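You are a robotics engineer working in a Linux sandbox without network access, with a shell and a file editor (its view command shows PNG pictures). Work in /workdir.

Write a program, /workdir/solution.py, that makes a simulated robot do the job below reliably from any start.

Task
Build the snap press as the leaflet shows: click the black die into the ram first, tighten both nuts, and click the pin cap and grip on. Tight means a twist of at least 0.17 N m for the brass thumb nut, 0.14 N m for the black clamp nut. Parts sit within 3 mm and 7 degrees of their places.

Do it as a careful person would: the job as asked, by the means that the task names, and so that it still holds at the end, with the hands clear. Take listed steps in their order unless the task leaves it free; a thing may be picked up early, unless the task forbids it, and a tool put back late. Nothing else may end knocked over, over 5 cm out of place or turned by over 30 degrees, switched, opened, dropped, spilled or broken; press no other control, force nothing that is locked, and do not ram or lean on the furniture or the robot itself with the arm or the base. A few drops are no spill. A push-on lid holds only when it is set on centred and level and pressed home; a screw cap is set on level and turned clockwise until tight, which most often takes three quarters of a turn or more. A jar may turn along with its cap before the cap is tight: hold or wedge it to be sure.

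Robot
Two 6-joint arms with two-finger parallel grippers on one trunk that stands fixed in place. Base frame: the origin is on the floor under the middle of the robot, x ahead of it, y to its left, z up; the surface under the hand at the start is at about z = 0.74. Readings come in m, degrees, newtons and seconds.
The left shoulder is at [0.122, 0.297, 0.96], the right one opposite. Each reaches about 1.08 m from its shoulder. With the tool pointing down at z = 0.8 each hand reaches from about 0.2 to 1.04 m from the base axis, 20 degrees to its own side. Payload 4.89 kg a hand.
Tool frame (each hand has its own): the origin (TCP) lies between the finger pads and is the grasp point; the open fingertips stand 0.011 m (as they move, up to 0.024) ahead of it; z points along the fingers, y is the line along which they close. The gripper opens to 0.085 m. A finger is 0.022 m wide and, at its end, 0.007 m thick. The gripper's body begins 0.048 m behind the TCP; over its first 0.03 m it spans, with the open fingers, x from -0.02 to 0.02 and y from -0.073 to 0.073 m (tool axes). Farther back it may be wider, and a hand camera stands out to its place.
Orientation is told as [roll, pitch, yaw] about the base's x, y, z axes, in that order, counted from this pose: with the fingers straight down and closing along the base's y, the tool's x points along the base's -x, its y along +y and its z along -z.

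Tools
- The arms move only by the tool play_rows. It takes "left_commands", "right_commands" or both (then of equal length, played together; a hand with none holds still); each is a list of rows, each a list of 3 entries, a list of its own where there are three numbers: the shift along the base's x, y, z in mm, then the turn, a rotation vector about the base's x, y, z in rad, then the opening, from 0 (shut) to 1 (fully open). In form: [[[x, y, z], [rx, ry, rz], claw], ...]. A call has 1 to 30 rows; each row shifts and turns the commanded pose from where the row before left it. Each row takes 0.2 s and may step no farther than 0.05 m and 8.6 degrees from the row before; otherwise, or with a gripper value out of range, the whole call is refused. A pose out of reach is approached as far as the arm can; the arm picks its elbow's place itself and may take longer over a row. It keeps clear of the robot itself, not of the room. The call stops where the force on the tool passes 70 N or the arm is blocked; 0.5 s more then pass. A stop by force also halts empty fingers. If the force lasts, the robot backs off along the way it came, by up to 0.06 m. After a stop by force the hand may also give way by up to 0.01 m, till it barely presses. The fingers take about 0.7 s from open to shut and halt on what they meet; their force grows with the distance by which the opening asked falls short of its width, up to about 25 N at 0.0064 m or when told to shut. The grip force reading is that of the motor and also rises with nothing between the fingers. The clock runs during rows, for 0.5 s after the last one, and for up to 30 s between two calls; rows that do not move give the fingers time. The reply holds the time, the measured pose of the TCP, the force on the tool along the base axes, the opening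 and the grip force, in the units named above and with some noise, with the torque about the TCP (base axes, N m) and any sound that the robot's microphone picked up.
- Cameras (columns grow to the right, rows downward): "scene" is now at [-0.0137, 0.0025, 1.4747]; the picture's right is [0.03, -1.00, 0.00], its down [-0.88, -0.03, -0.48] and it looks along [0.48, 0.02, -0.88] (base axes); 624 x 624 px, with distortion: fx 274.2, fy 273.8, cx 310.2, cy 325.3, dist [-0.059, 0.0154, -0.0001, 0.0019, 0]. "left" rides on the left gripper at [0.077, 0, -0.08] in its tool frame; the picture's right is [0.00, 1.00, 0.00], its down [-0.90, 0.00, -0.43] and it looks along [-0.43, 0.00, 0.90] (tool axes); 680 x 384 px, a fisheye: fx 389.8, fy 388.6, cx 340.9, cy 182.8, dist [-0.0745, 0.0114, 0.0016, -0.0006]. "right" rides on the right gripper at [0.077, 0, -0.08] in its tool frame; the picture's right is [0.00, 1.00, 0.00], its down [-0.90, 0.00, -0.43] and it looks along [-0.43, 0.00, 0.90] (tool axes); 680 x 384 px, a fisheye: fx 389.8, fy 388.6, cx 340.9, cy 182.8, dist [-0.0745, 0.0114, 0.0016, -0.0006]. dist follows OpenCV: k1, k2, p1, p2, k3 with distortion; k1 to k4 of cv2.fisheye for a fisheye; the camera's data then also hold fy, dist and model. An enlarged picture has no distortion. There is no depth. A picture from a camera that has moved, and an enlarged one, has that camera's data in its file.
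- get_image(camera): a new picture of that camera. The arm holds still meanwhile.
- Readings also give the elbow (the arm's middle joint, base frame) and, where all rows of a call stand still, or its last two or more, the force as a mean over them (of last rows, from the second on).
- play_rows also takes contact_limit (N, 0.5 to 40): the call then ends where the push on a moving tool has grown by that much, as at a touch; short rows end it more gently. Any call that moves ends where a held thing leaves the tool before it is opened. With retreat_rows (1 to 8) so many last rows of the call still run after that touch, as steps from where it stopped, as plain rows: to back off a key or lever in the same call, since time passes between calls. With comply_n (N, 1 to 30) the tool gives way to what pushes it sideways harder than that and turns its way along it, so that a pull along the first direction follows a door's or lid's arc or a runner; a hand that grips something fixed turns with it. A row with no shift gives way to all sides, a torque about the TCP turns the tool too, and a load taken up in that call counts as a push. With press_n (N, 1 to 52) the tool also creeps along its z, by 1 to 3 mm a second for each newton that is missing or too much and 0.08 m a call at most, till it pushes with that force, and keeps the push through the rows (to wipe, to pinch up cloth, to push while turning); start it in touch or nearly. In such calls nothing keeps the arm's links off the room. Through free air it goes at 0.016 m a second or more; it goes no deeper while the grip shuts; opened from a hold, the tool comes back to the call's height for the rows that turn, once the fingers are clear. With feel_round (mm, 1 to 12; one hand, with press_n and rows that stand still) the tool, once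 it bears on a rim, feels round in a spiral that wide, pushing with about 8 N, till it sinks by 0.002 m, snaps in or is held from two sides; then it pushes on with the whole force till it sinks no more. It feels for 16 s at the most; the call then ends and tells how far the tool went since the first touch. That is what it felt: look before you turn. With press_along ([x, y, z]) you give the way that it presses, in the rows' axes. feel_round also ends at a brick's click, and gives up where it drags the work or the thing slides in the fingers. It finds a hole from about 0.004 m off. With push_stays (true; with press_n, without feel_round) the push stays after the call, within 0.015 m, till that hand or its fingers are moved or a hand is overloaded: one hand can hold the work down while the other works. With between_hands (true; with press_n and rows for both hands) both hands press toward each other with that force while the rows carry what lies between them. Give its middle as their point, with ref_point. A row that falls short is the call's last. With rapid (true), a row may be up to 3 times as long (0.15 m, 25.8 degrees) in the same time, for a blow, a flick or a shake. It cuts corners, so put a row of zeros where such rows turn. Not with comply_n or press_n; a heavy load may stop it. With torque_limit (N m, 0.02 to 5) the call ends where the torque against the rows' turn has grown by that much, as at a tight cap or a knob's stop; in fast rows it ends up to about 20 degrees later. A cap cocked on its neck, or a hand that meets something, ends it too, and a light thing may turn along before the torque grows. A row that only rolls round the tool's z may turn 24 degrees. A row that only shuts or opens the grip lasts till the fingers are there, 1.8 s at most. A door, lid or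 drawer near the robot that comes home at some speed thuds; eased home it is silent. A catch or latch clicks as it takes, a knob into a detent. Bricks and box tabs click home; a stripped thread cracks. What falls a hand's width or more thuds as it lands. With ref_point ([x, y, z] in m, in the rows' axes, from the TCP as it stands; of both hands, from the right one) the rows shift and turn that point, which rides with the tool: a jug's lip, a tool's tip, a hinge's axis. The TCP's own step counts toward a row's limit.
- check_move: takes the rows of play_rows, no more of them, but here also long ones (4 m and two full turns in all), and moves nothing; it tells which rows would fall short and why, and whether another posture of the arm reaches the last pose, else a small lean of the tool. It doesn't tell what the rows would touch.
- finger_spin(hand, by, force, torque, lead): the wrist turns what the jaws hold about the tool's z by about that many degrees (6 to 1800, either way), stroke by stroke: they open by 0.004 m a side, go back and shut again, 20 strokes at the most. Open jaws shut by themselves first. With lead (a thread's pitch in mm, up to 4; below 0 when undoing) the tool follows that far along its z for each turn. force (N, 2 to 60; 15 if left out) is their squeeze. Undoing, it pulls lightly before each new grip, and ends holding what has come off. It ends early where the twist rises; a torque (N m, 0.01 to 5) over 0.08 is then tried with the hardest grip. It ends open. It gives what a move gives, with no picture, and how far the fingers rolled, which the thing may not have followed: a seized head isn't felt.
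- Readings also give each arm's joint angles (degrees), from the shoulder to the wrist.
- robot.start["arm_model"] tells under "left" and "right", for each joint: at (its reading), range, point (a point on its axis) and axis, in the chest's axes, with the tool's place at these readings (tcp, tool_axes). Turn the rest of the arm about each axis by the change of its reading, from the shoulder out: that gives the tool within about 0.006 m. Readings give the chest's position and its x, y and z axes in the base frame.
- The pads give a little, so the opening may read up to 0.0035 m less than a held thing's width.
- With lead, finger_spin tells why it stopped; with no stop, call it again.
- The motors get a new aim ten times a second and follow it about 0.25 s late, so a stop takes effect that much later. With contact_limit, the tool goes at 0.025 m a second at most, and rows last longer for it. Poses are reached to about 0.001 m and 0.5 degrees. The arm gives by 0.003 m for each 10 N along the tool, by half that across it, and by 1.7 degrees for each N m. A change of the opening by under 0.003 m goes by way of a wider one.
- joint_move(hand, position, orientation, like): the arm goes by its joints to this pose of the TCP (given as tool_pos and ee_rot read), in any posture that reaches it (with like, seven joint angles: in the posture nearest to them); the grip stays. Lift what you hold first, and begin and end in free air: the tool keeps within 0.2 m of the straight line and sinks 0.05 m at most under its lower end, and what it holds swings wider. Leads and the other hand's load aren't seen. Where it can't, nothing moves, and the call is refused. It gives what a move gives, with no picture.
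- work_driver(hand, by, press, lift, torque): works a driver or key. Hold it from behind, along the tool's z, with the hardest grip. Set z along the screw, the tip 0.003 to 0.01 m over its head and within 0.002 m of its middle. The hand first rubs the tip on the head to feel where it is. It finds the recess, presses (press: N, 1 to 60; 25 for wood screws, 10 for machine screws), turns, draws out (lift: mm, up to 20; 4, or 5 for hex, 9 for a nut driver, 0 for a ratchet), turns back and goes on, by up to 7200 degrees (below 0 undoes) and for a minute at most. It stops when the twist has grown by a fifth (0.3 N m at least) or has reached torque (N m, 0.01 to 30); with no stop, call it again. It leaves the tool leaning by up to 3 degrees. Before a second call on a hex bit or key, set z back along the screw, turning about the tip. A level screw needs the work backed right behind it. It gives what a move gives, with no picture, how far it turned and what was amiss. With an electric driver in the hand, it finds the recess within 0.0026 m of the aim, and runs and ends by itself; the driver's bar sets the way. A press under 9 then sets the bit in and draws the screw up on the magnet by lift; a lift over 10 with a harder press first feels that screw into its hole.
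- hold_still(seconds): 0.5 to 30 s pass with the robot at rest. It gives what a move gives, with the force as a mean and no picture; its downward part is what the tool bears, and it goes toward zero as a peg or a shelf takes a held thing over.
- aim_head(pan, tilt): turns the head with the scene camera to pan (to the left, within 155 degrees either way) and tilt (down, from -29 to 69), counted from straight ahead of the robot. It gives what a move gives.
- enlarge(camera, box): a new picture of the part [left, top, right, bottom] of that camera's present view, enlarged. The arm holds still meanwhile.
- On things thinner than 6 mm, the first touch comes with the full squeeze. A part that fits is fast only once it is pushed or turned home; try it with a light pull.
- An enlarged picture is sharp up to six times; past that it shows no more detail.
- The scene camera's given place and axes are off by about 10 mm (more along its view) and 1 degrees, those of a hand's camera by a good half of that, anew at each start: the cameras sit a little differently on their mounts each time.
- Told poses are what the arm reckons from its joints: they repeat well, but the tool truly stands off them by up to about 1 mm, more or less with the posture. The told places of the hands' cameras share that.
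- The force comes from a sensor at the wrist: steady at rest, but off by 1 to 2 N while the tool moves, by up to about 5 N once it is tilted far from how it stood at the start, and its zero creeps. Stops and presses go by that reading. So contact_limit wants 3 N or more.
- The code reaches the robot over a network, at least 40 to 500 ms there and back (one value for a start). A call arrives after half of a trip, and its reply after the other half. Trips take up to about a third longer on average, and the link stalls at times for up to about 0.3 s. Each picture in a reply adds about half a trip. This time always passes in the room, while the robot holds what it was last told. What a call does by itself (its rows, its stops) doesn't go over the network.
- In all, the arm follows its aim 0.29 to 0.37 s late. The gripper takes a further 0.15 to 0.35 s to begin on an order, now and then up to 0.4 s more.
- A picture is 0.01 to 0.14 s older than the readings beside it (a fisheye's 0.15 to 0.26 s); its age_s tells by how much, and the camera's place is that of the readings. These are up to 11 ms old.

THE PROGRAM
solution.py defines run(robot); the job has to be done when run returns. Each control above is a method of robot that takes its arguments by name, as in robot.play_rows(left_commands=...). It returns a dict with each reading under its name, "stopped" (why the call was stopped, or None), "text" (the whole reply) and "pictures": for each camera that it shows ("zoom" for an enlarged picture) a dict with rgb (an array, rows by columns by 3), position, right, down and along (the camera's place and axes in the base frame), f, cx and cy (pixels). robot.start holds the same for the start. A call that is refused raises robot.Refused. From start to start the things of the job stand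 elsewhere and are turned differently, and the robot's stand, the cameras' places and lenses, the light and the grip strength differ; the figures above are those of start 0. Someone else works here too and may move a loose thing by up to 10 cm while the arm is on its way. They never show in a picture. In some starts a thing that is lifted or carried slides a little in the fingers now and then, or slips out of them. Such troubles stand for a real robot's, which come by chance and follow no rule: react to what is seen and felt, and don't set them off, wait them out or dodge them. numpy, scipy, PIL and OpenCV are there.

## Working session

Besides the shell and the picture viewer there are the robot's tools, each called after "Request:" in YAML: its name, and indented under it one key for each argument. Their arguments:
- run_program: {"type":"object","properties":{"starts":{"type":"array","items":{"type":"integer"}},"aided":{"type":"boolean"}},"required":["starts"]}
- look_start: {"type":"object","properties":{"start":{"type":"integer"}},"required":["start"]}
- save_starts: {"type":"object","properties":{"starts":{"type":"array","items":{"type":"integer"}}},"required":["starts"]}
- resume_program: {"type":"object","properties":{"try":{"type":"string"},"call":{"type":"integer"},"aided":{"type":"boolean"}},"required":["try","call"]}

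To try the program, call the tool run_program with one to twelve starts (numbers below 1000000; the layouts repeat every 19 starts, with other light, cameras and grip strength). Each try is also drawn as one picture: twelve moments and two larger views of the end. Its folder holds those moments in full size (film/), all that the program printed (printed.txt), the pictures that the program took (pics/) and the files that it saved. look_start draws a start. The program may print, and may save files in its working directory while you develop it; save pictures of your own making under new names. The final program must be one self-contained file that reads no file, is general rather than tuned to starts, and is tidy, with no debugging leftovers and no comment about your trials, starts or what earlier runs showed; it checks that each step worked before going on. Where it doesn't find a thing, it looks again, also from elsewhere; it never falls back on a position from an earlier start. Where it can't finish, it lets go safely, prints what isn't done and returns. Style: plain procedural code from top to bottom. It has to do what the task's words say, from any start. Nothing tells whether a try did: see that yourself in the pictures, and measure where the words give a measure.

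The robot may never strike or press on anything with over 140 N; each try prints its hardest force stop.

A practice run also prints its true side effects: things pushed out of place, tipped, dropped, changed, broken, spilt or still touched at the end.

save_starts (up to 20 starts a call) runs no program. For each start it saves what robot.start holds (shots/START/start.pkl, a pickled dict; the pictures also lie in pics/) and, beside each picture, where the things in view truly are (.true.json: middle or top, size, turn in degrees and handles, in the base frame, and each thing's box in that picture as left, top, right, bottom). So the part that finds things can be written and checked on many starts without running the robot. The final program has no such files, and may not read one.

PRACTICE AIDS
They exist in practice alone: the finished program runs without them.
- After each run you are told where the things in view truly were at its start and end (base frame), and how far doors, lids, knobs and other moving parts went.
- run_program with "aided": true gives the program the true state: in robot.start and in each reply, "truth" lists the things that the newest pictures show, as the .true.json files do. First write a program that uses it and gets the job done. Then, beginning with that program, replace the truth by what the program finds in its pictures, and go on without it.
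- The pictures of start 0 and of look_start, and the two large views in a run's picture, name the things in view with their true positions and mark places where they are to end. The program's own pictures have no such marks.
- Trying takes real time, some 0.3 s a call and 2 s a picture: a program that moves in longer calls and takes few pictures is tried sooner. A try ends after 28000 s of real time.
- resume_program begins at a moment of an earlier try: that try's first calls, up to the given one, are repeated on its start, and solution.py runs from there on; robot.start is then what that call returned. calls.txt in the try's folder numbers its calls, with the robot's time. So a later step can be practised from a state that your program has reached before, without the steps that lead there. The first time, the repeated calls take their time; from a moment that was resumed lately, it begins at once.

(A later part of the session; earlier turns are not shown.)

Request:
run_program:
  starts: [383,384,386,387,388,390,391,393,394,396,397,398]

```text
start 383: the program ran to its end; ended at 1575 s after 832 calls; force stops 0; side effects: none; picture: runs/053_start383/film.png
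truly, at the start (base frame, m): brass die middle [0.418, -0.193, 0.761], turned -65.0 degrees; edge guide middle [0.59, 0.311, 0.763], turned -151.0 degrees; press head middle [0.492, 0.198, 0.796], turned -99.0 degrees; return spring middle [0.499, 0.293, 0.763], turned 111.0 degrees; ram middle [0.265, 0.12, 0.776], turned 21.0 degrees; press lever middle [0.557, -0.282, 0.771], turned 0.0 degrees; pivot pin middle [0.457, -0.303, 0.767], turned -101.0 degrees; brass thumb nut middle [0.473, -0.499, 0.757], turned -143.0 degrees; black clamp nut middle [0.58, -0.449, 0.757], turned 45.0 degrees; black die middle [0.286, -0.182, 0.752], turned -150.0 degrees; lever grip middle [0.266, -0.253, 0.77], turned 109.0 degrees; pin cap middle [0.356, -0.136, 0.757], turned -94.0 degrees; press frame middle [0.487, -0.1, 0.809], turned -90.0 degrees; snap press leaflet middle [0.733, -0.14, 0.873], turned -95.0 degrees; snap press kit board middle [0.457, -0.1, 0.755], turned -90.0 degrees
truly, at the end (base frame, m): brass die middle [0.439, -0.1, 0.779], turned -91.0 degrees; edge guide middle [0.478, -0.1, 0.779], turned -90.0 degrees; press head middle [0.488, -0.1, 0.87], turned -90.0 degrees; return spring middle [0.437, -0.1, 0.871], turned 95.0 degrees; ram middle [0.437, -0.1, 0.859], turned 140.0 degrees; press lever middle [0.403, -0.101, 0.902], turned -90.0 degrees; pivot pin middle [0.475, -0.103, 0.905], turned -149.0 degrees; brass thumb nut middle [0.481, -0.142, 0.778], turned -114.0 degrees; black clamp nut middle [0.538, -0.1, 0.868], turned 105.0 degrees; black die middle [0.439, -0.1, 0.82], turned -13.0 degrees; lever grip middle [0.32, -0.101, 0.898], turned 90.0 degrees; pin cap middle [0.475, -0.078, 0.905], turned -180.0 degrees
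The thumb nut takes a twist of 0.36 N m.
LOST head 31.6
The clamp nut takes a twist of 0.32 N m.
LOST ram with die 29.6
TROUBLE 647 RuntimeError no hand can take the pin to its place
The snap press is built.

start 384: the program ran to its end; ended at 1399 s after 658 calls; force stops 0; side effects: none; picture: runs/053_start384/film.png
truly, at the start (base frame, m): brass die middle [0.538, 0.204, 0.761], turned -179.0 degrees; edge guide middle [0.725, 0.266, 0.759], turned 113.0 degrees; press head middle [0.496, 0.405, 0.793], turned 73.0 degrees; return spring middle [0.719, 0.087, 0.751], turned -89.0 degrees; ram middle [0.65, 0.068, 0.785], turned 24.0 degrees; press lever middle [0.657, -0.232, 0.771], turned 0.0 degrees; pivot pin middle [0.557, -0.253, 0.767], turned -103.0 degrees; brass thumb nut middle [0.601, 0.079, 0.757], turned -10.0 degrees; black clamp nut middle [0.499, -0.421, 0.757], turned -89.0 degrees; black die middle [0.398, -0.054, 0.747], turned -90.0 degrees; lever grip middle [0.512, -0.151, 0.779], turned 60.0 degrees; pin cap middle [0.463, -0.033, 0.757], turned 110.0 degrees; press frame middle [0.587, -0.05, 0.809], turned -90.0 degrees; snap press leaflet middle [0.841, -0.071, 0.873], turned -91.0 degrees; snap press kit board middle [0.557, -0.05, 0.755], turned -90.0 degrees
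truly, at the end (base frame, m): brass die middle [0.538, -0.05, 0.779], turned 163.0 degrees; edge guide middle [0.578, -0.051, 0.779], turned -91.0 degrees; press head middle [0.588, -0.05, 0.87], turned -90.0 degrees; return spring middle [0.538, -0.05, 0.871], turned 90.0 degrees; ram middle [0.537, -0.05, 0.859], turned -127.0 degrees; press lever middle [0.502, -0.051, 0.902], turned -90.0 degrees; pivot pin middle [0.575, -0.053, 0.905], turned -115.0 degrees; brass thumb nut middle [0.581, -0.092, 0.778], turned -43.0 degrees; black clamp nut middle [0.638, -0.05, 0.868], turned -15.0 degrees; black die middle [0.539, -0.05, 0.82], turned 67.0 degrees; lever grip middle [0.42, -0.051, 0.898], turned 91.0 degrees; pin cap middle [0.574, -0.028, 0.905], turned 1.0 degrees
The thumb nut takes a twist of 0.38 N m.
The clamp nut takes a twist of 0.36 N m.
The snap press is built.

start 386: the program ran to its end; ended at 1591 s after 709 calls; force stops 0; side effects: none; picture: runs/053_start386/film.png
truly, at the start (base frame, m): brass die middle [0.253, -0.014, 0.752], turned 80.0 degrees; edge guide middle [0.359, 0.448, 0.763], turned 126.0 degrees; press head middle [0.426, 0.195, 0.796], turned -135.0 degrees; return spring middle [0.311, 0.111, 0.763], turned -162.0 degrees; ram middle [0.218, 0.248, 0.776], turned 157.0 degrees; press lever middle [0.507, -0.132, 0.771], turned 0.0 degrees; pivot pin middle [0.407, -0.153, 0.767], turned -103.0 degrees; brass thumb nut middle [0.437, -0.071, 0.757], turned 138.0 degrees; black clamp nut middle [0.412, -0.278, 0.757], turned 58.0 degrees; black die middle [0.506, 0.346, 0.761], turned -86.0 degrees; lever grip middle [0.447, -0.41, 0.752], turned 179.0 degrees; pin cap middle [0.313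, -0.216, 0.757], turned 139.0 degrees; press frame middle [0.437, 0.05, 0.809], turned -90.0 degrees; snap press leaflet middle [0.717, 0.063, 0.873], turned -100.0 degrees; snap press kit board middle [0.407, 0.05, 0.755], turned -90.0 degrees
truly, at the end (base frame, m): brass die middle [0.389, 0.051, 0.779], turned 122.0 degrees; edge guide middle [0.428, 0.051, 0.779], turned -90.0 degrees; press head middle [0.439, 0.052, 0.87], turned -90.0 degrees; return spring middle [0.388, 0.052, 0.871], turned 125.0 degrees; ram middle [0.388, 0.052, 0.859], turned 75.0 degrees; press lever middle [0.353, 0.05, 0.902], turned -89.0 degrees; pivot pin middle [0.425, 0.049, 0.905], turned -158.0 degrees; brass thumb nut middle [0.431, 0.009, 0.778], turned -179.0 degrees; black clamp nut middle [0.488, 0.051, 0.868], turned 108.0 degrees; black die middle [0.389, 0.052, 0.82], turned 12.0 degrees; lever grip middle [0.27, 0.05, 0.898], turned 92.0 degrees; pin cap middle [0.425, 0.074, 0.905], turned 176.0 degrees
The thumb nut takes a twist of 0.40 N m.
The clamp nut takes a twist of 0.33 N m.
LOST grip 27.5
The snap press is built.

start 387: the program ran to its end; ended at 1764 s after 838 calls; force stops 0; side effects: none; picture: runs/053_start387/film.png
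truly, at the start (base frame, m): brass die middle [0.689, 0.125, 0.752], turned -86.0 degrees; edge guide middle [0.519, 0.336, 0.763], turned 93.0 degrees; press head middle [0.592, 0.51, 0.792], turned 120.0 degrees; return spring middle [0.396, 0.117, 0.763], turned -147.0 degrees; ram middle [0.481, 0.231, 0.785], turned -86.0 degrees; press lever middle [0.607, -0.132, 0.771], turned 0.0 degrees; pivot pin middle [0.507, -0.153, 0.767], turned -103.0 degrees; brass thumb nut middle [0.531, -0.23, 0.757], turned -54.0 degrees; black clamp nut middle [0.468, -0.331, 0.757], turned 50.0 degrees; black die middle [0.593, 0.147, 0.761], turned -55.0 degrees; lever grip middle [0.466, -0.068, 0.779], turned -139.0 degrees; pin cap middle [0.553, -0.273, 0.757], turned 179.0 degrees; press frame middle [0.537, 0.05, 0.809], turned -90.0 degrees; snap press leaflet middle [0.802, 0.088, 0.873], turned -83.0 degrees
truly, at the end (base frame, m): brass die middle [0.488, 0.05, 0.779], turned -22.0 degrees; edge guide middle [0.529, 0.05, 0.779], turned -90.0 degrees; press head middle [0.538, 0.051, 0.87], turned -90.0 degrees; return spring middle [0.488, 0.051, 0.871], turned -90.0 degrees; ram middle [0.487, 0.051, 0.859], turned -91.0 degrees; press lever middle [0.453, 0.05, 0.902], turned -89.0 degrees; pivot pin middle [0.525, 0.048, 0.905], turned -23.0 degrees; brass thumb nut middle [0.531, 0.008, 0.778], turned -48.0 degrees; black clamp nut middle [0.588, 0.05, 0.868], turned 118.0 degrees; black die middle [0.489, 0.051, 0.82], turned -127.0 degrees; lever grip middle [0.37, 0.05, 0.898], turned -88.0 degrees; pin cap middle [0.525, 0.074, 0.905], turned 2.0 degrees
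LOST brass die 25.5
LOST edge guide 48.7
The thumb nut takes a twist of 0.37 N m.
LOST head 31.6
LOST head 31.099999999999998
The clamp nut takes a twist of 0.30 N m.
The snap press is built.

start 388: the program ran to its end; ended at 1273 s after 658 calls; force stops 0; side effects: none; picture: runs/053_start388/film.png
truly, at the start (base frame, m): brass die middle [0.456, 0.175, 0.761], turned 73.0 degrees; edge guide middle [0.621, 0.203, 0.763], turned 82.0 degrees; press head middle [0.389, 0.063, 0.796], turned 5.0 degrees; return spring middle [0.455, 0.113, 0.763], turned 91.0 degrees; ram middle [0.374, -0.039, 0.785], turned 45.0 degrees; press lever middle [0.607, -0.332, 0.771], turned 0.0 degrees; pivot pin middle [0.507, -0.353, 0.767], turned -103.0 degrees; brass thumb nut middle [0.439, -0.557, 0.757], turned 120.0 degrees; black clamp nut middle [0.522, -0.465, 0.757], turned 99.0 degrees; black die middle [0.378, -0.112, 0.761], turned -122.0 degrees; lever grip middle [0.429, -0.301, 0.779], turned -120.0 degrees; pin cap middle [0.329, -0.135, 0.748], turned 113.0 degrees; press frame middle [0.537, -0.15, 0.809], turned -90.0 degrees; snap press kit board middle [0.507, -0.15, 0.755], turned -90.0 degrees; snap press leaflet middle [0.798, -0.137, 0.873], turned -88.0 degrees
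truly, at the end (base frame, m): brass die middle [0.489, -0.15, 0.779], turned 39.0 degrees; edge guide middle [0.529, -0.15, 0.779], turned -90.0 degrees; press head middle [0.539, -0.15, 0.87], turned -90.0 degrees; return spring middle [0.488, -0.15, 0.871], turned 36.0 degrees; ram middle [0.488, -0.149, 0.859], turned -153.0 degrees; press lever middle [0.453, -0.15, 0.902], turned -90.0 degrees; pivot pin middle [0.525, -0.153, 0.905], turned -153.0 degrees; brass thumb nut middle [0.532, -0.192, 0.778], turned 151.0 degrees; black clamp nut middle [0.589, -0.15, 0.868], turned 126.0 degrees; black die middle [0.489, -0.149, 0.82], turned 9.0 degrees; lever grip middle [0.37, -0.151, 0.898], turned -89.0 degrees; pin cap middle [0.525, -0.127, 0.905], turned 1.0 degrees
The thumb nut takes a twist of 0.36 N m.
The clamp nut takes a twist of 0.33 N m.
LOST ram with die 20.400000000000002
The snap press is built.

start 390: the program ran to its end; ended at 1530 s after 655 calls; force stops 0; side effects: none; picture: runs/053_start390/film.png
truly, at the start (base frame, m): brass die middle [0.393, -0.081, 0.761], turned 148.0 degrees; edge guide middle [0.448, 0.4, 0.76], turned 22.0 degrees; press head middle [0.387, 0.223, 0.796], turned -105.0 degrees; return spring middle [0.69, 0.24, 0.754], turned -132.0 degrees; ram middle [0.594, 0.427, 0.751], turned 178.0 degrees; press lever middle [0.607, -0.232, 0.771], turned 0.0 degrees; pivot pin middle [0.507, -0.253, 0.767], turned -103.0 degrees; brass thumb nut middle [0.331, -0.185, 0.749], turned -38.0 degrees; black clamp nut middle [0.665, -0.523, 0.749], turned 138.0 degrees; black die middle [0.311, 0.325, 0.748], turned 125.0 degrees; lever grip middle [0.445, -0.46, 0.779], turned -158.0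 degrees; pin cap middle [0.536, -0.201, 0.757], turned -164.0 degrees; press frame middle [0.537, -0.05, 0.809], turned -90.0 degrees; snap press kit board middle [0.507, -0.05, 0.755], turned -90.0 degrees; snap press leaflet middle [0.82, -0.019, 0.873], turned -91.0 degrees
truly, at the end (base frame, m): brass die middle [0.489, -0.049, 0.779], turned 163.0 degrees; edge guide middle [0.529, -0.049, 0.779], turned -91.0 degrees; press head middle [0.539, -0.049, 0.87], turned -90.0 degrees; return spring middle [0.488, -0.049, 0.871], turned -149.0 degrees; ram middle [0.488, -0.049, 0.859], turned 126.0 degrees; press lever middle [0.454, -0.049, 0.902], turned -90.0 degrees; pivot pin middle [0.525, -0.053, 0.905], turned -171.0 degrees; brass thumb nut middle [0.532, -0.092, 0.778], turned -64.0 degrees; black clamp nut middle [0.589, -0.05, 0.868], turned -144.0 degrees; black die middle [0.489, -0.049, 0.82], turned 23.0 degrees; lever grip middle [0.371, -0.049, 0.898], turned -90.0 degrees; pin cap middle [0.525, -0.027, 0.905], turned -180.0 degrees
The thumb nut takes a twist of 0.40 N m.
The clamp nut takes a twist of 0.31 N m.
The snap press is built.

start 391: the program ran to its end; ended at 1262 s after 636 calls; force stops 0; side effects: none; picture: runs/053_start391/film.png
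truly, at the start (base frame, m): brass die middle [0.456, -0.021, 0.752], turned -11.0 degrees; edge guide middle [0.743, 0.29, 0.763], turned -76.0 degrees; press head middle [0.684, 0.138, 0.796], turned -84.0 degrees; return spring middle [0.433, 0.038, 0.751], turned -100.0 degrees; ram middle [0.591, 0.043, 0.785], turned 14.0 degrees; press lever middle [0.707, -0.282, 0.771], turned 0.0 degrees; pivot pin middle [0.607, -0.303, 0.767], turned -101.0 degrees; brass thumb nut middle [0.516, -0.193, 0.757], turned 66.0 degrees; black clamp nut middle [0.582, -0.226, 0.757], turned -16.0 degrees; black die middle [0.497, -0.078, 0.761], turned 53.0 degrees; lever grip middle [0.808, -0.37, 0.77], turned 177.0 degrees; pin cap middle [0.49, -0.353, 0.757], turned 142.0 degrees; press frame middle [0.637, -0.1, 0.809], turned -90.0 degrees; snap press kit board middle [0.607, -0.1, 0.755], turned -90.0 degrees
truly, at the end (base frame, m): brass die middle [0.588, -0.1, 0.779], turned -32.0 degrees; edge guide middle [0.628, -0.099, 0.779], turned -90.0 degrees; press head middle [0.638, -0.1, 0.87], turned -90.0 degrees; return spring middle [0.587, -0.1, 0.871], turned -47.0 degrees; ram middle [0.587, -0.1, 0.859], turned -174.0 degrees; press lever middle [0.553, -0.1, 0.902], turned -90.0 degrees; pivot pin middle [0.625, -0.103, 0.905], turned -84.0 degrees; brass thumb nut middle [0.631, -0.142, 0.778], turned 89.0 degrees; black clamp nut middle [0.688, -0.1, 0.868], turned 36.0 degrees; black die middle [0.588, -0.1, 0.82], turned 121.0 degrees; lever grip middle [0.47, -0.099, 0.898], turned -89.0 degrees; pin cap middle [0.625, -0.077, 0.905], turned 1.0 degrees
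The thumb nut takes a twist of 0.39 N m.
The clamp nut takes a twist of 0.30 N m.
The snap press is built.

start 393: the program ran to its end; ended at 1296 s after 632 calls; force stops 0; side effects: none; picture: runs/053_start393/film.png
truly, at the start (base frame, m): brass die middle [0.332, 0.18, 0.761], turned -112.0 degrees; edge guide middle [0.435, 0.056, 0.763], turned -7.0 degrees; press head middle [0.62, 0.271, 0.793], turned -27.0 degrees; return spring middle [0.422, 0.158, 0.763], turned 58.0 degrees; ram middle [0.469, 0.186, 0.785], turned 75.0 degrees; press lever middle [0.557, -0.232, 0.771], turned 0.0 degrees; pivot pin middle [0.457, -0.253, 0.767], turned -103.0 degrees; brass thumb nut middle [0.427, -0.465, 0.757], turned 56.0 degrees; black clamp nut middle [0.291, -0.041, 0.749], turned -67.0 degrees; black die middle [0.484, 0.39, 0.752], turned -3.0 degrees; lever grip middle [0.59, -0.452, 0.779], turned -88.0 degrees; pin cap middle [0.406, -0.162, 0.757], turned 174.0 degrees; snap press leaflet middle [0.756, -0.07, 0.873], turned -83.0 degrees; press frame middle [0.487, -0.05, 0.809], turned -90.0 degrees; snap press kit board middle [0.457, -0.05, 0.755], turned -90.0 degrees
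truly, at the end (base frame, m): brass die middle [0.438, -0.049, 0.779], turned -139.0 degrees; edge guide middle [0.478, -0.049, 0.779], turned -90.0 degrees; press head middle [0.488, -0.049, 0.87], turned -90.0 degrees; return spring middle [0.436, -0.049, 0.871], turned 56.0 degrees; ram middle [0.437, -0.049, 0.859], turned 82.0 degrees; press lever middle [0.403, -0.05, 0.902], turned -89.0 degrees; pivot pin middle [0.475, -0.052, 0.905], turned -172.0 degrees; brass thumb nut middle [0.481, -0.091, 0.778], turned 144.0 degrees; black clamp nut middle [0.538, -0.05, 0.868], turned -74.0 degrees; black die middle [0.439, -0.049, 0.82], turned -98.0 degrees; lever grip middle [0.32, -0.05, 0.898], turned -92.0 degrees; pin cap middle [0.475, -0.026, 0.905], turned 1.0 degrees
The thumb nut takes a twist of 0.37 N m.
The clamp nut takes a twist of 0.31 N m.
The snap press is built.

start 394: the program ran to its end; ended at 1361 s after 653 calls; force stops 0; side effects: none; picture: runs/053_start394/film.png
truly, at the start (base frame, m): brass die middle [0.335, 0.0, 0.761], turned 18.0 degrees; edge guide middle [0.343, 0.204, 0.763], turned -117.0 degrees; press head middle [0.547, 0.157, 0.796], turned 46.0 degrees; return spring middle [0.268, 0.082, 0.754], turned 141.0 degrees; ram middle [0.469, 0.256, 0.785], turned 146.0 degrees; press lever middle [0.557, -0.332, 0.771], turned 0.0 degrees; pivot pin middle [0.457, -0.353, 0.767], turned -101.0 degrees; brass thumb nut middle [0.267, -0.2, 0.749], turned -11.0 degrees; black clamp nut middle [0.563, -0.567, 0.757], turned 4.0 degrees; black die middle [0.332, 0.091, 0.761], turned -100.0 degrees; lever grip middle [0.402, -0.566, 0.779], turned 172.0 degrees; pin cap middle [0.366,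 -0.16, 0.757], turned 39.0 degrees; press frame middle [0.487, -0.15, 0.809], turned -90.0 degrees; snap press leaflet middle [0.76, -0.167, 0.873], turned -89.0 degrees; snap press kit board middle [0.457, -0.15, 0.755], turned -90.0 degrees
truly, at the end (base frame, m): brass die middle [0.438, -0.149, 0.779], turned 15.0 degrees; edge guide middle [0.478, -0.149, 0.779], turned -90.0 degrees; press head middle [0.488, -0.149, 0.87], turned -90.0 degrees; return spring middle [0.437, -0.149, 0.871], turned 78.0 degrees; ram middle [0.438, -0.148, 0.859], turned -5.0 degrees; press lever middle [0.403, -0.15, 0.902], turned -89.0 degrees; pivot pin middle [0.475, -0.152, 0.905], turned -22.0 degrees; brass thumb nut middle [0.481, -0.191, 0.778], turned -31.0 degrees; black clamp nut middle [0.538, -0.149, 0.868], turned 62.0 degrees; black die middle [0.439, -0.148, 0.82], turned -149.0 degrees; lever grip middle [0.32, -0.151, 0.898], turned -89.0 degrees; pin cap middle [0.475, -0.126, 0.905], turned 0.0 degrees
The thumb nut takes a twist of 0.39 N m.
The clamp nut takes a twist of 0.29 N m.
The snap press is built.

start 396: the program ran to its end; ended at 1526 s after 654 calls; force stops 0; side effects: none; picture: runs/053_start396/film.png
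truly, at the start (base frame, m): brass die middle [0.387, -0.187, 0.752], turned 174.0 degrees; edge guide middle [0.596, 0.195, 0.763], turned -106.0 degrees; press head middle [0.572, 0.341, 0.795], turned -124.0 degrees; return spring middle [0.739, 0.247, 0.754], turned -15.0 degrees; ram middle [0.399, 0.313, 0.776], turned -96.0 degrees; press lever middle [0.657, -0.282, 0.771], turned 0.0 degrees; pivot pin middle [0.557, -0.303, 0.767], turned -103.0 degrees; brass thumb nut middle [0.452, -0.346, 0.757], turned -38.0 degrees; black clamp nut middle [0.543, -0.402, 0.757], turned 87.0 degrees; black die middle [0.702, 0.038, 0.752], turned 170.0 degrees; lever grip middle [0.689, -0.473, 0.779], turned -19.0 degrees; pin cap middle [0.366, -0.261, 0.748], turned 31.0 degrees; press frame middle [0.587, -0.1, 0.809], turned -90.0 degrees; snap press kit board middle [0.557, -0.1, 0.755], turned -90.0 degrees; snap press leaflet middle [0.85, -0.012, 0.873], turned -95.0 degrees
truly, at the end (base frame, m): brass die middle [0.539, -0.099, 0.779], turned 174.0 degrees; edge guide middle [0.58, -0.1, 0.779], turned -90.0 degrees; press head middle [0.589, -0.099, 0.87], turned -90.0 degrees; return spring middle [0.539, -0.099, 0.871], turned -31.0 degrees; ram middle [0.539, -0.099, 0.859], turned -97.0 degrees; press lever middle [0.504, -0.099, 0.902], turned -89.0 degrees; pivot pin middle [0.576, -0.102, 0.905], turned -173.0 degrees; brass thumb nut middle [0.582, -0.141, 0.778], turned -34.0 degrees; black clamp nut middle [0.639, -0.099, 0.868], turned 152.0 degrees; black die middle [0.54, -0.099, 0.82], turned -100.0 degrees; lever grip middle [0.421, -0.1, 0.898], turned 95.0 degrees; pin cap middle [0.576, -0.076, 0.905], turned 0.0 degrees
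The thumb nut takes a twist of 0.38 N m.
The clamp nut takes a twist of 0.35 N m.
The snap press is built.

start 397: the program ran to its end; ended at 1234 s after 611 calls; force stops 0; side effects: none; picture: runs/053_start397/film.png
truly, at the start (base frame, m): brass die middle [0.537, 0.266, 0.761], turned 31.0 degrees; edge guide middle [0.305, 0.1, 0.761], turned 74.0 degrees; press head middle [0.555, 0.332, 0.796], turned -95.0 degrees; return spring middle [0.534, 0.073, 0.763], turned 23.0 degrees; ram middle [0.417, 0.189, 0.785], turned 165.0 degrees; press lever middle [0.557, -0.232, 0.771], turned 0.0 degrees; pivot pin middle [0.457, -0.253, 0.767], turned -101.0 degrees; brass thumb nut middle [0.336, -0.02, 0.757], turned 62.0 degrees; black clamp nut middle [0.374, -0.336, 0.757], turned -177.0 degrees; black die middle [0.566, 0.16, 0.761], turned -145.0 degrees; lever grip middle [0.44, -0.443, 0.779], turned -61.0 degrees; pin cap middle [0.396, -0.393, 0.757], turned -134.0 degrees; snap press leaflet middle [0.753, -0.063, 0.873], turned -90.0 degrees; press frame middle [0.487, -0.05, 0.809], turned -90.0 degrees; snap press kit board middle [0.457, -0.05, 0.755], turned -90.0 degrees
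truly, at the end (base frame, m): brass die middle [0.438, -0.05, 0.779], turned -70.0 degrees; edge guide middle [0.478, -0.051, 0.779], turned -90.0 degrees; press head middle [0.488, -0.05, 0.87], turned -90.0 degrees; return spring middle [0.437, -0.05, 0.871], turned 14.0 degrees; ram middle [0.437, -0.05, 0.859], turned -53.0 degrees; press lever middle [0.402, -0.05, 0.902], turned -90.0 degrees; pivot pin middle [0.474, -0.053, 0.904], turned -162.0 degrees; brass thumb nut middle [0.481, -0.092, 0.778], turned 56.0 degrees; black clamp nut middle [0.538, -0.05, 0.868], turned -107.0 degrees; black die middle [0.438, -0.05, 0.82], turned -107.0 degrees; lever grip middle [0.319, -0.05, 0.899], turned -99.0 degrees; pin cap middle [0.474, -0.027, 0.905], turned 178.0 degrees
The thumb nut takes a twist of 0.39 N m.
The clamp nut takes a twist of 0.39 N m.
The snap press is built.

start 398: the program ran to its end; ended at 1540 s after 704 calls; force stops 0; side effects: none; picture: runs/053_start398/film.png
truly, at the start (base frame, m): brass die middle [0.51, 0.076, 0.758], turned -61.0 degrees; edge guide middle [0.428, 0.037, 0.763], turned 103.0 degrees; press head middle [0.622, 0.202, 0.796], turned -86.0 degrees; return spring middle [0.609, 0.355, 0.754], turned -136.0 degrees; ram middle [0.623, 0.003, 0.785], turned -147.0 degrees; press lever middle [0.657, -0.282, 0.771], turned 0.0 degrees; pivot pin middle [0.557, -0.303, 0.767], turned -103.0 degrees; brass thumb nut middle [0.374, -0.334, 0.749], turned 45.0 degrees; black clamp nut middle [0.6, -0.54, 0.752], turned -101.0 degrees; black die middle [0.703, 0.083, 0.752], turned 41.0 degrees; lever grip middle [0.433, -0.257, 0.779], turned 78.0 degrees; pin cap middle [0.381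, -0.275, 0.748], turned -31.0 degrees; press frame middle [0.587, -0.1, 0.809], turned -90.0 degrees; snap press kit board middle [0.557, -0.1, 0.755], turned -90.0 degrees; snap press leaflet middle [0.848, -0.103, 0.873], turned -95.0 degrees
truly, at the end (base frame, m): brass die middle [0.539, -0.099, 0.779], turned -120.0 degrees; edge guide middle [0.579, -0.099, 0.779], turned -90.0 degrees; press head middle [0.589, -0.1, 0.87], turned -90.0 degrees; return spring middle [0.539, -0.1, 0.871], turned 127.0 degrees; ram middle [0.538, -0.099, 0.859], turned -7.0 degrees; press lever middle [0.502, -0.099, 0.902], turned -90.0 degrees; pivot pin middle [0.575, -0.102, 0.904], turned -160.0 degrees; brass thumb nut middle [0.582, -0.142, 0.778], turned 56.0 degrees; black clamp nut middle [0.639, -0.1, 0.868], turned 45.0 degrees; black die middle [0.539, -0.099, 0.82], turned -129.0 degrees; lever grip middle [0.42, -0.099, 0.899], turned 89.0 degrees; pin cap middle [0.575, -0.077, 0.905], turned -2.0 degrees
The thumb nut takes a twist of 0.40 N m.
The clamp nut takes a twist of 0.40 N m.
LOST cap 24.400000000000002
The snap press is built.
```

```bash
cd /workdir && cat dev/brief.sh && ls runs | tail -14 && grep -n "LOST\|SEEK\|sought\|ROOM\|ASIDE\|NOWAY\|TROUBLE" runs/053_*/log.txt | cut -c6-190
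```

```text
#!/bin/bash
# brief.sh RUNDIR...: only the lines that tell of something odd
for d in "$@"; do echo "=== $d"; python3 - "$d" <<'PY'
import re,sys
L=open(sys.argv[1]+'/log.txt').read().split('\n'); t0=0; times=[]
for l in L:
    odd=False
    m=re.search(r' l (-?[\d.]+) ',l)
    if ' loose ' in l: odd=float(m[1])<0.8 or float(re.search(r'moved ([\d.]+)',l)[1])>6
    elif ' in hand ' in l: odd=float(m[1])<0.7 or max(abs(float(x)) for x in re.search(r' d \[([^\]]*)\]',l)[1].split())>2.5
    elif ' slid ' in l: odd='False' in l
    elif ' confirm ' in l: odd=float(re.search(r' s ([\d.]+)',l)[1])<0.5 or max(abs(float(x)) for x in re.search(r'off seat \[([^\]]*)\]',l)[1].split())>1.6 or float(re.search(r'tilt ([\d.]+)',l)[1])>3
    elif ' sight ' in l: odd=float(re.search(r' s ([\d.]+)',l)[1])<0.5
    elif ' pinch ' in l: l=l[:l.index(')')+7]+' n=%d'%l.count('/'); odd=True
    elif ' == ' in l: odd='False' in l; t=int(re.search(r' (\d+)s\]',l)[1]); times.append(t-t0); t0=t
    elif ' push ' in l: odd=float(re.search(r'short (-?[\d.]+)',l)[1])>1.8 and not 6<float(re.search(r'short (-?[\d.]+)',l)[1])<9
    elif re.search('NOWAY|ROOM|ASIDE|TROUBLE|LOST|SEEK|sought|pop|thud|feel_round|check_move (?!,)',l) and not l.startswith(('    ','  File')): odd=True
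    if odd: print(re.sub(r' +',' ',l)[:190])
print('times',times)
PY
done
052_start306
052_start309
053_start383
053_start384
053_start386
053_start387
053_start388
053_start390
053_start391
053_start393
053_start394
053_start396
053_start397
053_start398
053_start383/log.txt:62:LOST head 31.6
053_start383/log.txt:63:  [245 513s] SEEK ['head']
053_start383/log.txt:64:  [255 519s] sought {'head': ([-44.0, 305.0, 0.0], 0)}
053_start383/log.txt:119:LOST ram with die 29.6
053_start383/log.txt:120:  [444 907s] SEEK ['ram with die']
053_start383/log.txt:121:  [454 914s] sought {'ram with die': ([29.0, 144.0, 14.0], 94)}
053_start383/log.txt:171:  [613 1203s] NOWAY right [ -99.67 -129.89   99.5 ] [-0.08 -0.05 -1.  ]
053_start383/log.txt:173:  [618 1223s] NOWAY right [ -99.67 -129.89   99.5 ] [-0.08 -0.05 -1.  ]
053_start383/log.txt:176:  [622 1236s] ROOM pin [-151.   -158.57    3.49]
053_start383/log.txt:184:  [647 1279s] ROOM pin [-150.85 -158.37    3.53]
053_start383/log.txt:185:TROUBLE 647 RuntimeError no hand can take the pin to its place
053_start383/log.txt:200:    note('ROOM',n,local(S['at'][n])); dump('room%d'%LOG['calls']); return _make_room(n,h)
053_start383/log.txt:205:  [648 1282s] ASIDE lever
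053_start386/log.txt:1:  [47 94s] SEEK ['edge guide']
053_start386/log.txt:2:  [61 115s] sought {'edge guide': ([-77.0, 398.0, -3.0], 2)}
053_start386/log.txt:185:LOST grip 27.5
053_start387/log.txt:1:  [47 94s] SEEK ['head']
053_start387/log.txt:2:  [55 94s] sought {'head': ([90.0, 489.0, -6.0], 4)}
053_start387/log.txt:17:LOST brass die 25.5
053_start387/log.txt:48:LOST edge guide 48.7
053_start387/log.txt:87:LOST head 31.6
053_start387/log.txt:88:  [356 848s] SEEK ['head']
053_start387/log.txt:89:  [396 919s] sought {'head': ([96.0, 480.0, -7.0], 8)}
053_start387/log.txt:95:LOST head 31.099999999999998
053_start387/log.txt:96:  [408 936s] SEEK ['head']
053_start387/log.txt:97:  [418 940s] sought {'head': ([101.0, 476.0, -6.0], 8)}
053_start388/log.txt:105:LOST ram with die 20.400000000000002
053_start388/log.txt:106:  [392 834s] SEEK ['ram with die']
053_start388/log.txt:107:  [414 865s] sought {'ram with die': ([22.0, -412.0, 14.0], 94)}
053_start390/log.txt:152:  [535 1309s] NOWAY right [ -95.84 -139.8    99.49] [-0.09  0.   -1.  ]
053_start396/log.txt:150:  [547 1326s] NOWAY right [ -95.55 -135.56   99.54] [-0.09 -0.   -1.  ]
053_start398/log.txt:170:LOST cap 24.400000000000002
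053_start398/log.txt:171:  [591 1335s] SEEK ['cap']
053_start398/log.txt:172:  [602 1344s] sought {'cap': ([75.0, 169.0, 10.0], 90)}
```

```bash
cd /workdir && awk '/== 10 /,/== 11 /' runs/053_start383/log.txt | grep -v "  fit" | cut -c1-210 | head -90
```

```text
  [503 1003s] == 10 put the ram through the spring True
  [503 1003s] plan pin ('right', 30, 20, 'stop') 15.3s
  [509 1030s] loose pin v87 l 0.92 moved 1.3 [ 1.12 -0.67  0.09] at [ -28.9  -176.68   18.12] tilt 90.1
  [515 1036s] in hand pin v88 l 0.97 mid [-17.13  -1.23  14.12] d [ 0.69 -1.23  0.31] [ 0.03 -0.01 -0.02] op 8.0 Fz 1.7 tool [-0.56  0.84 -0.16]
  [518 1042s] in hand pin v89 l 0.96 mid [-17.04  -1.19  14.16] d [0.09 0.04 0.04] [-0.01 -0.    0.  ] op 8.0 Fz -2.0 tool [ 0.53 -0.23  0.08]
  [528 1056s] loose pin v90 l 0.92 moved 1.9 [ 0.41 -1.19  0.02] at [-150.5  -159.88    3.46] tilt 80.3
  [528 1056s] plan pin ('right', 20, 30, 'last') 1.7s
  [528 1056s] plan cap ('right', 0, 0, 'stop') 3.8s
  [531 1061s] loose cap v91 l 1.22 moved 0.4 [ 0.29 -0.2   0.11] at [-130.59  -36.25    0.12] tilt 0.0
  [537 1069s] in hand cap v92 l 1.18 mid [-0.25 -1.06 18.93] d [-0.43 -1.06 -0.11] [ 0.07 -0.82 -0.  ] op 19.6 Fz -0.2 tool [ 0.22 -0.17  0.17]
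  [540 1074s] in hand cap v93 l 1.21 mid [-0.34 -1.07 18.95] d [-0.09 -0.01  0.01] [ 0.03 -0.5   0.  ] op 19.6 Fz 0.2 tool [ 0.21 -0.25 -0.17]
  [551 1090s] loose cap v94 l 1.27 moved 1.3 [-0.66 -1.1   0.05] at [  7.36 165.15   0.09] tilt 0.0
  [551 1090s] plan cap ('left', 45, 45, 'last') 0.2s
  [551 1090s] plan lever ('right', 0, 0, 'stop') 9.3s
  [554 1102s] loose lever v95 l 1.20 moved 2.1 [ 0.14 -2.01 -0.31] at [  70.19 -112.02   21.47] tilt 0.2
  [560 1109s] in hand lever v96 l 1.19 mid [-0.76 -1.1  20.81] d [-0.75 -1.1  -0.16] [ 0.03 -0.23 -0.19] op 12.0 Fz -2.2 tool [ 0.57  0.17 -0.08]
  [563 1117s] in hand lever v97 l 1.21 mid [-0.63 -1.12 20.79] d [ 0.13 -0.02 -0.02] [ 0.01 -0.03 -0.1 ] op 12.0 Fz -2.2 tool [-0.37 -0.21  0.16]
  [573 1131s] loose lever v98 l 1.16 moved 0.3 [-0.11 -0.15 -0.16] at [ 55.44 310.93   7.88] tilt 0.0
  [573 1131s] plan lever ('left', 15, 16, 'last') 0.2s
  [579 1148s] loose lever v99 l 1.05 moved 0.9 [ 0.14  0.79 -0.01] at [ 55.62 311.66   7.84] tilt 0.1
  [585 1156s] in hand lever v100 l 1.09 mid [-20.75  -0.74  30.04] d [-0.08 -0.74  0.05] [-0.14  0.02 -0.52] op 12.0 Fz -2.8 tool [ 0.48  0.4  -0.22]
  [585 1156s] vantage lever [70.19 44.71 35.01] tool z [ 0.28 -0.   -0.96] x [-0.96  0.   -0.28]
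  [588 1160s] in hand lever v101 l 1.07 mid [-20.8   -0.71  30.03] d [-0.05  0.03 -0.01] [-0.05  0.02  0.04] op 12.0 Fz -2.5 tool [-0.05  0.01 -0.49]
  [589 1160s] sight head v102 s 0.84 n 152 d seat [0.76 0.64 0.03] [-0.01  0.01 -0.06]
  [592 1163s] in hand lever v103 l 1.13 mid [-20.91  -0.7   30.05] d [-0.11  0.01  0.03] [-0.08 -0.01  0.03] op 12.0 Fz -2.5 tool [-0.13  0.02  0.31]
  [596 1168s] play_rows left {'contact_limit': 4} at [-129.99   -0.19  180.76] F [-0.4  0.5 -2.6] M [-0.09  0.15 -0.04] op 12.0 {'stopped': 'stopped in row 4 (left hand): the force on the too'}
  [601 1177s] play_rows left {'contact_limit': 4} at [-123.38    1.06  180.36] F [ 0.1  0.  -2.8] M [-0.05  0.1  -0.02] op 12.0 {}
  [602 1180s] play_rows left {'contact_limit': 8} at [-106.18    1.32  180.76] F [ 0.4 -0.3 -2.8] M [ 0.    0.13 -0.01] op 12.0 {}
  [608 1189s] plan pin ('right', 5, 15, 'last') 5.0s
  [613 1203s] NOWAY right [ -99.67 -129.89   99.5 ] [-0.08 -0.05 -1.  ]
  [613 1203s] plan pin ('right', 5, 15, 'last') 4.6s
  [618 1223s] NOWAY right [ -99.67 -129.89   99.5 ] [-0.08 -0.05 -1.  ]
  [618 1223s] plan pin None 9.0s
  [622 1236s] loose pin v106 l 0.99 moved 1.4 [-0.32  0.98  0.02] at [-151.   -158.57    3.49] tilt 80.3
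  [622 1236s] ROOM pin [-151.   -158.57    3.49]
  [622 1236s] plan grip ('right', 15, 15, 'last') 0.5s
  [625 1242s] loose grip v107 l 1.33 moved 1.2 [-0.78  0.8   0.05] at [-221.36 -152.98   -8.9 ] tilt 0.1
  [631 1249s] in hand grip v108 l 1.28 mid [-4.91 -0.95 27.66] d [ 0.17 -0.95 -0.13] [-0.43 -0.06 -0.07] op 23.6 Fz -1.0 tool [-0.5  -0.11  0.02]
  [634 1253s] in hand grip v109 l 1.29 mid [-4.91 -0.93 27.52] d [ 0.    0.02 -0.14] [-0.06 -0.01  0.03] op 23.6 Fz -0.2 tool [-0.56 -0.07 -0.05]
  [643 1266s] loose grip v110 l 1.33 moved 1.2 [ 0.98 -0.67  0.12] at [  17.73 -324.24    0.14] tilt 0.1
  [643 1266s] plan pin None 6.5s
  [647 1279s] loose pin v111 l 1.05 moved 0.3 [0.18 0.16 0.02] at [-150.85 -158.37    3.53] tilt 80.3
  [647 1279s] ROOM pin [-150.85 -158.37    3.53]
TROUBLE 647 RuntimeError no hand can take the pin to its place
Traceback (most recent call last):
  File "solution.py", line 2489, in attempt
    try: action(); return True
         ~~~~~~^^
  File "solution.py", line 2249, in hinge_lever
    install("pin", lambda *place: slide_in(*place, 7), pin_stations)
    ~~~~~~~^^^^^^^^^^^^^^^^^^^^^^^^^^^^^^^^^^^^^^^^^^^^^^^^^^^^^^^^^
  File "solution.py", line 1966, in install
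    hand, W = bring(name, goals or (lambda: seat_stations(name)))
              ~~~~~^^^^^^^^^^^^^^^^^^^^^^^^^^^^^^^^^^^^^^^^^^^^^^
  File "solution.py", line 1824, in bring
    make_room(name, hands)
    ~~~~~~~~~^^^^^^^^^^^^^
  File "solution.py", line 2482, in make_room
    note('ROOM',n,local(S['at'][n])); dump('room%d'%LOG['calls']); return _make_room(n,h)
                                                                          ~~~~~~~~~~^^^^^
  File "solution.py", line 1810, in make_room
    raise RuntimeError(f"no hand can take the {name} to its place")
RuntimeError: no hand can take the pin to its place
  [648 1282s] ASIDE lever
  [651 1287s] in hand lever v112 l 0.97 mid [-21.58  -1.27  30.85] d [0.26 0.68 0.38] [0.1  1.47 0.71] op 12.0 Fz -2.4 tool [ 0.3   0.   -0.27]
  [661 1302s] loose lever v113 l 1.15 moved 2.3 [-1.3   0.09 -0.61] at [-56.33 381.87   7.86] tilt 0.0
  [666 1318s] plan pin ('left', 5, 5, 'stop') 7.4s
  [670 1335s] loose pin v114 l 0.96 moved 1.4 [-1.32  0.1   0.05] at [-152.13 -158.33    3.56] tilt 80.3
  [676 1342s] in hand pin v115 l 1.11 mid [ 6.03 -0.81 19.79] d [-0.36 -0.81 -0.08] [-0.06  0.35  0.18] op 19.6 Fz -1.2 tool [0.18 0.35 0.02]
  [679 1345s] in hand pin v116 l 1.09 mid [ 6.04 -0.79 19.81] d [0.01 0.01 0.02] [ 0.    0.04 -0.02] op 19.6 Fz -0.3 tool [0.03 0.07 0.11]
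  [690 1360s] loose pin v117 l 0.96 moved 0.6 [-0.28 -0.51  0.11] at [-154.38 -138.71    3.55] tilt 80.3
  [690 1360s] plan pin ('right', 20, 30, 'last') 0.5s
  [690 1360s] plan cap ('left', 45, 45, 'last') 0.2s
  [690 1360s] plan lever ('left', 0, 1, 'last') 0.6s
  [693 1366s] loose lever v118 l 1.08 moved 1.0 [-1.   -0.17  0.04] at [-57.32 381.7    7.96] tilt 0.0
  [699 1374s] in hand lever v119 l 1.16 mid [-32.46  -0.68  21.25] d [-0.71 -0.68 -0.06] [ 0.04  0.29 -0.23] op 12.0 Fz -3.0 tool [0.35 0.05 0.01]
  [699 1374s] vantage lever [35.   -0.01 35.  ] tool z [ 0.03 -0.   -1.  ] x [-1.    0.   -0.03]
  [702 1380s] in hand lever v120 l 1.19 mid [-32.48  -0.61  21.18] d [-0.02  0.06 -0.07] [-0.02 -0.   -0.04] op 12.0 Fz -2.2 tool [-0.2   0.05 -0.01]
  [703 1380s] sight head v121 s 0.77 n 33 d seat [-0.04  0.57  0.  ] [-0.01 -0.   -0.27]
  [706 1382s] in hand lever v122 l 1.15 mid [-32.5   -0.59  20.87] d [-0.02  0.02 -0.31] [-0.01 -0.3  -0.07] op 12.0 Fz -2.4 tool [ 0.25 -0.3   0.12]
  [710 1388s] play_rows left {'contact_limit': 4} at [-134.48    1.14  177.26] F [-0.1 -0.1 -2.5] M [-0.04  0.3  -0.01] op 12.0 {'stopped': 'stopped in row 6 (left hand): the force on the too'}
  [715 1396s] play_rows left {'contact_limit': 4} at [-127.78    1.59  177.76] F [ 0.8  0.  -2.6] M [-0.02  0.22  0.01] op 12.0 {}
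  [716 1399s] play_rows left {'contact_limit': 8} at [-109.78    1.05  177.86] F [ 0.4  0.3 -2.3] M [-0.03  0.16  0.03] op 12.0 {}
  [722 1407s] plan pin ('right', 20, 30, 'last') 0.5s
  [725 1414s] loose pin v125 l 0.85 moved 3.8 [ 1.39 -2.25 -0.08] at [-153.   -142.19    3.47] tilt 80.3
  [731 1421s] in hand pin v126 l 0.91 mid [12.63  0.02 25.18] d [0.8  0.02 0.44] [-0.04 -0.24  0.07] op 20.0 Fz -0.9 tool [-0.5  -0.33  0.32]
  [731 1421s] vantage pin [0. 0. 0.] tool z [-0.    0.5  -0.86] x [-0.    0.86  0.5 ]
  [735 1429s] in hand pin v127 l 0.94 mid [12.82 -1.05 25.87] d [ 0.18 -1.07  0.68] [ 0.06 -1.01 -0.1 ] op 19.6 Fz 2.6 tool [-0.6   0.69 -0.05]
  [736 1429s] sight head v128 s 0.75 n 191 d seat [-0.99 -0.06 -0.01] [-0.01 -0.    0.09]
  [741 1443s] push short -1.0 calls 2 aside [0.16 0.   0.42] load [-1.06 -2.77  0.79]
```

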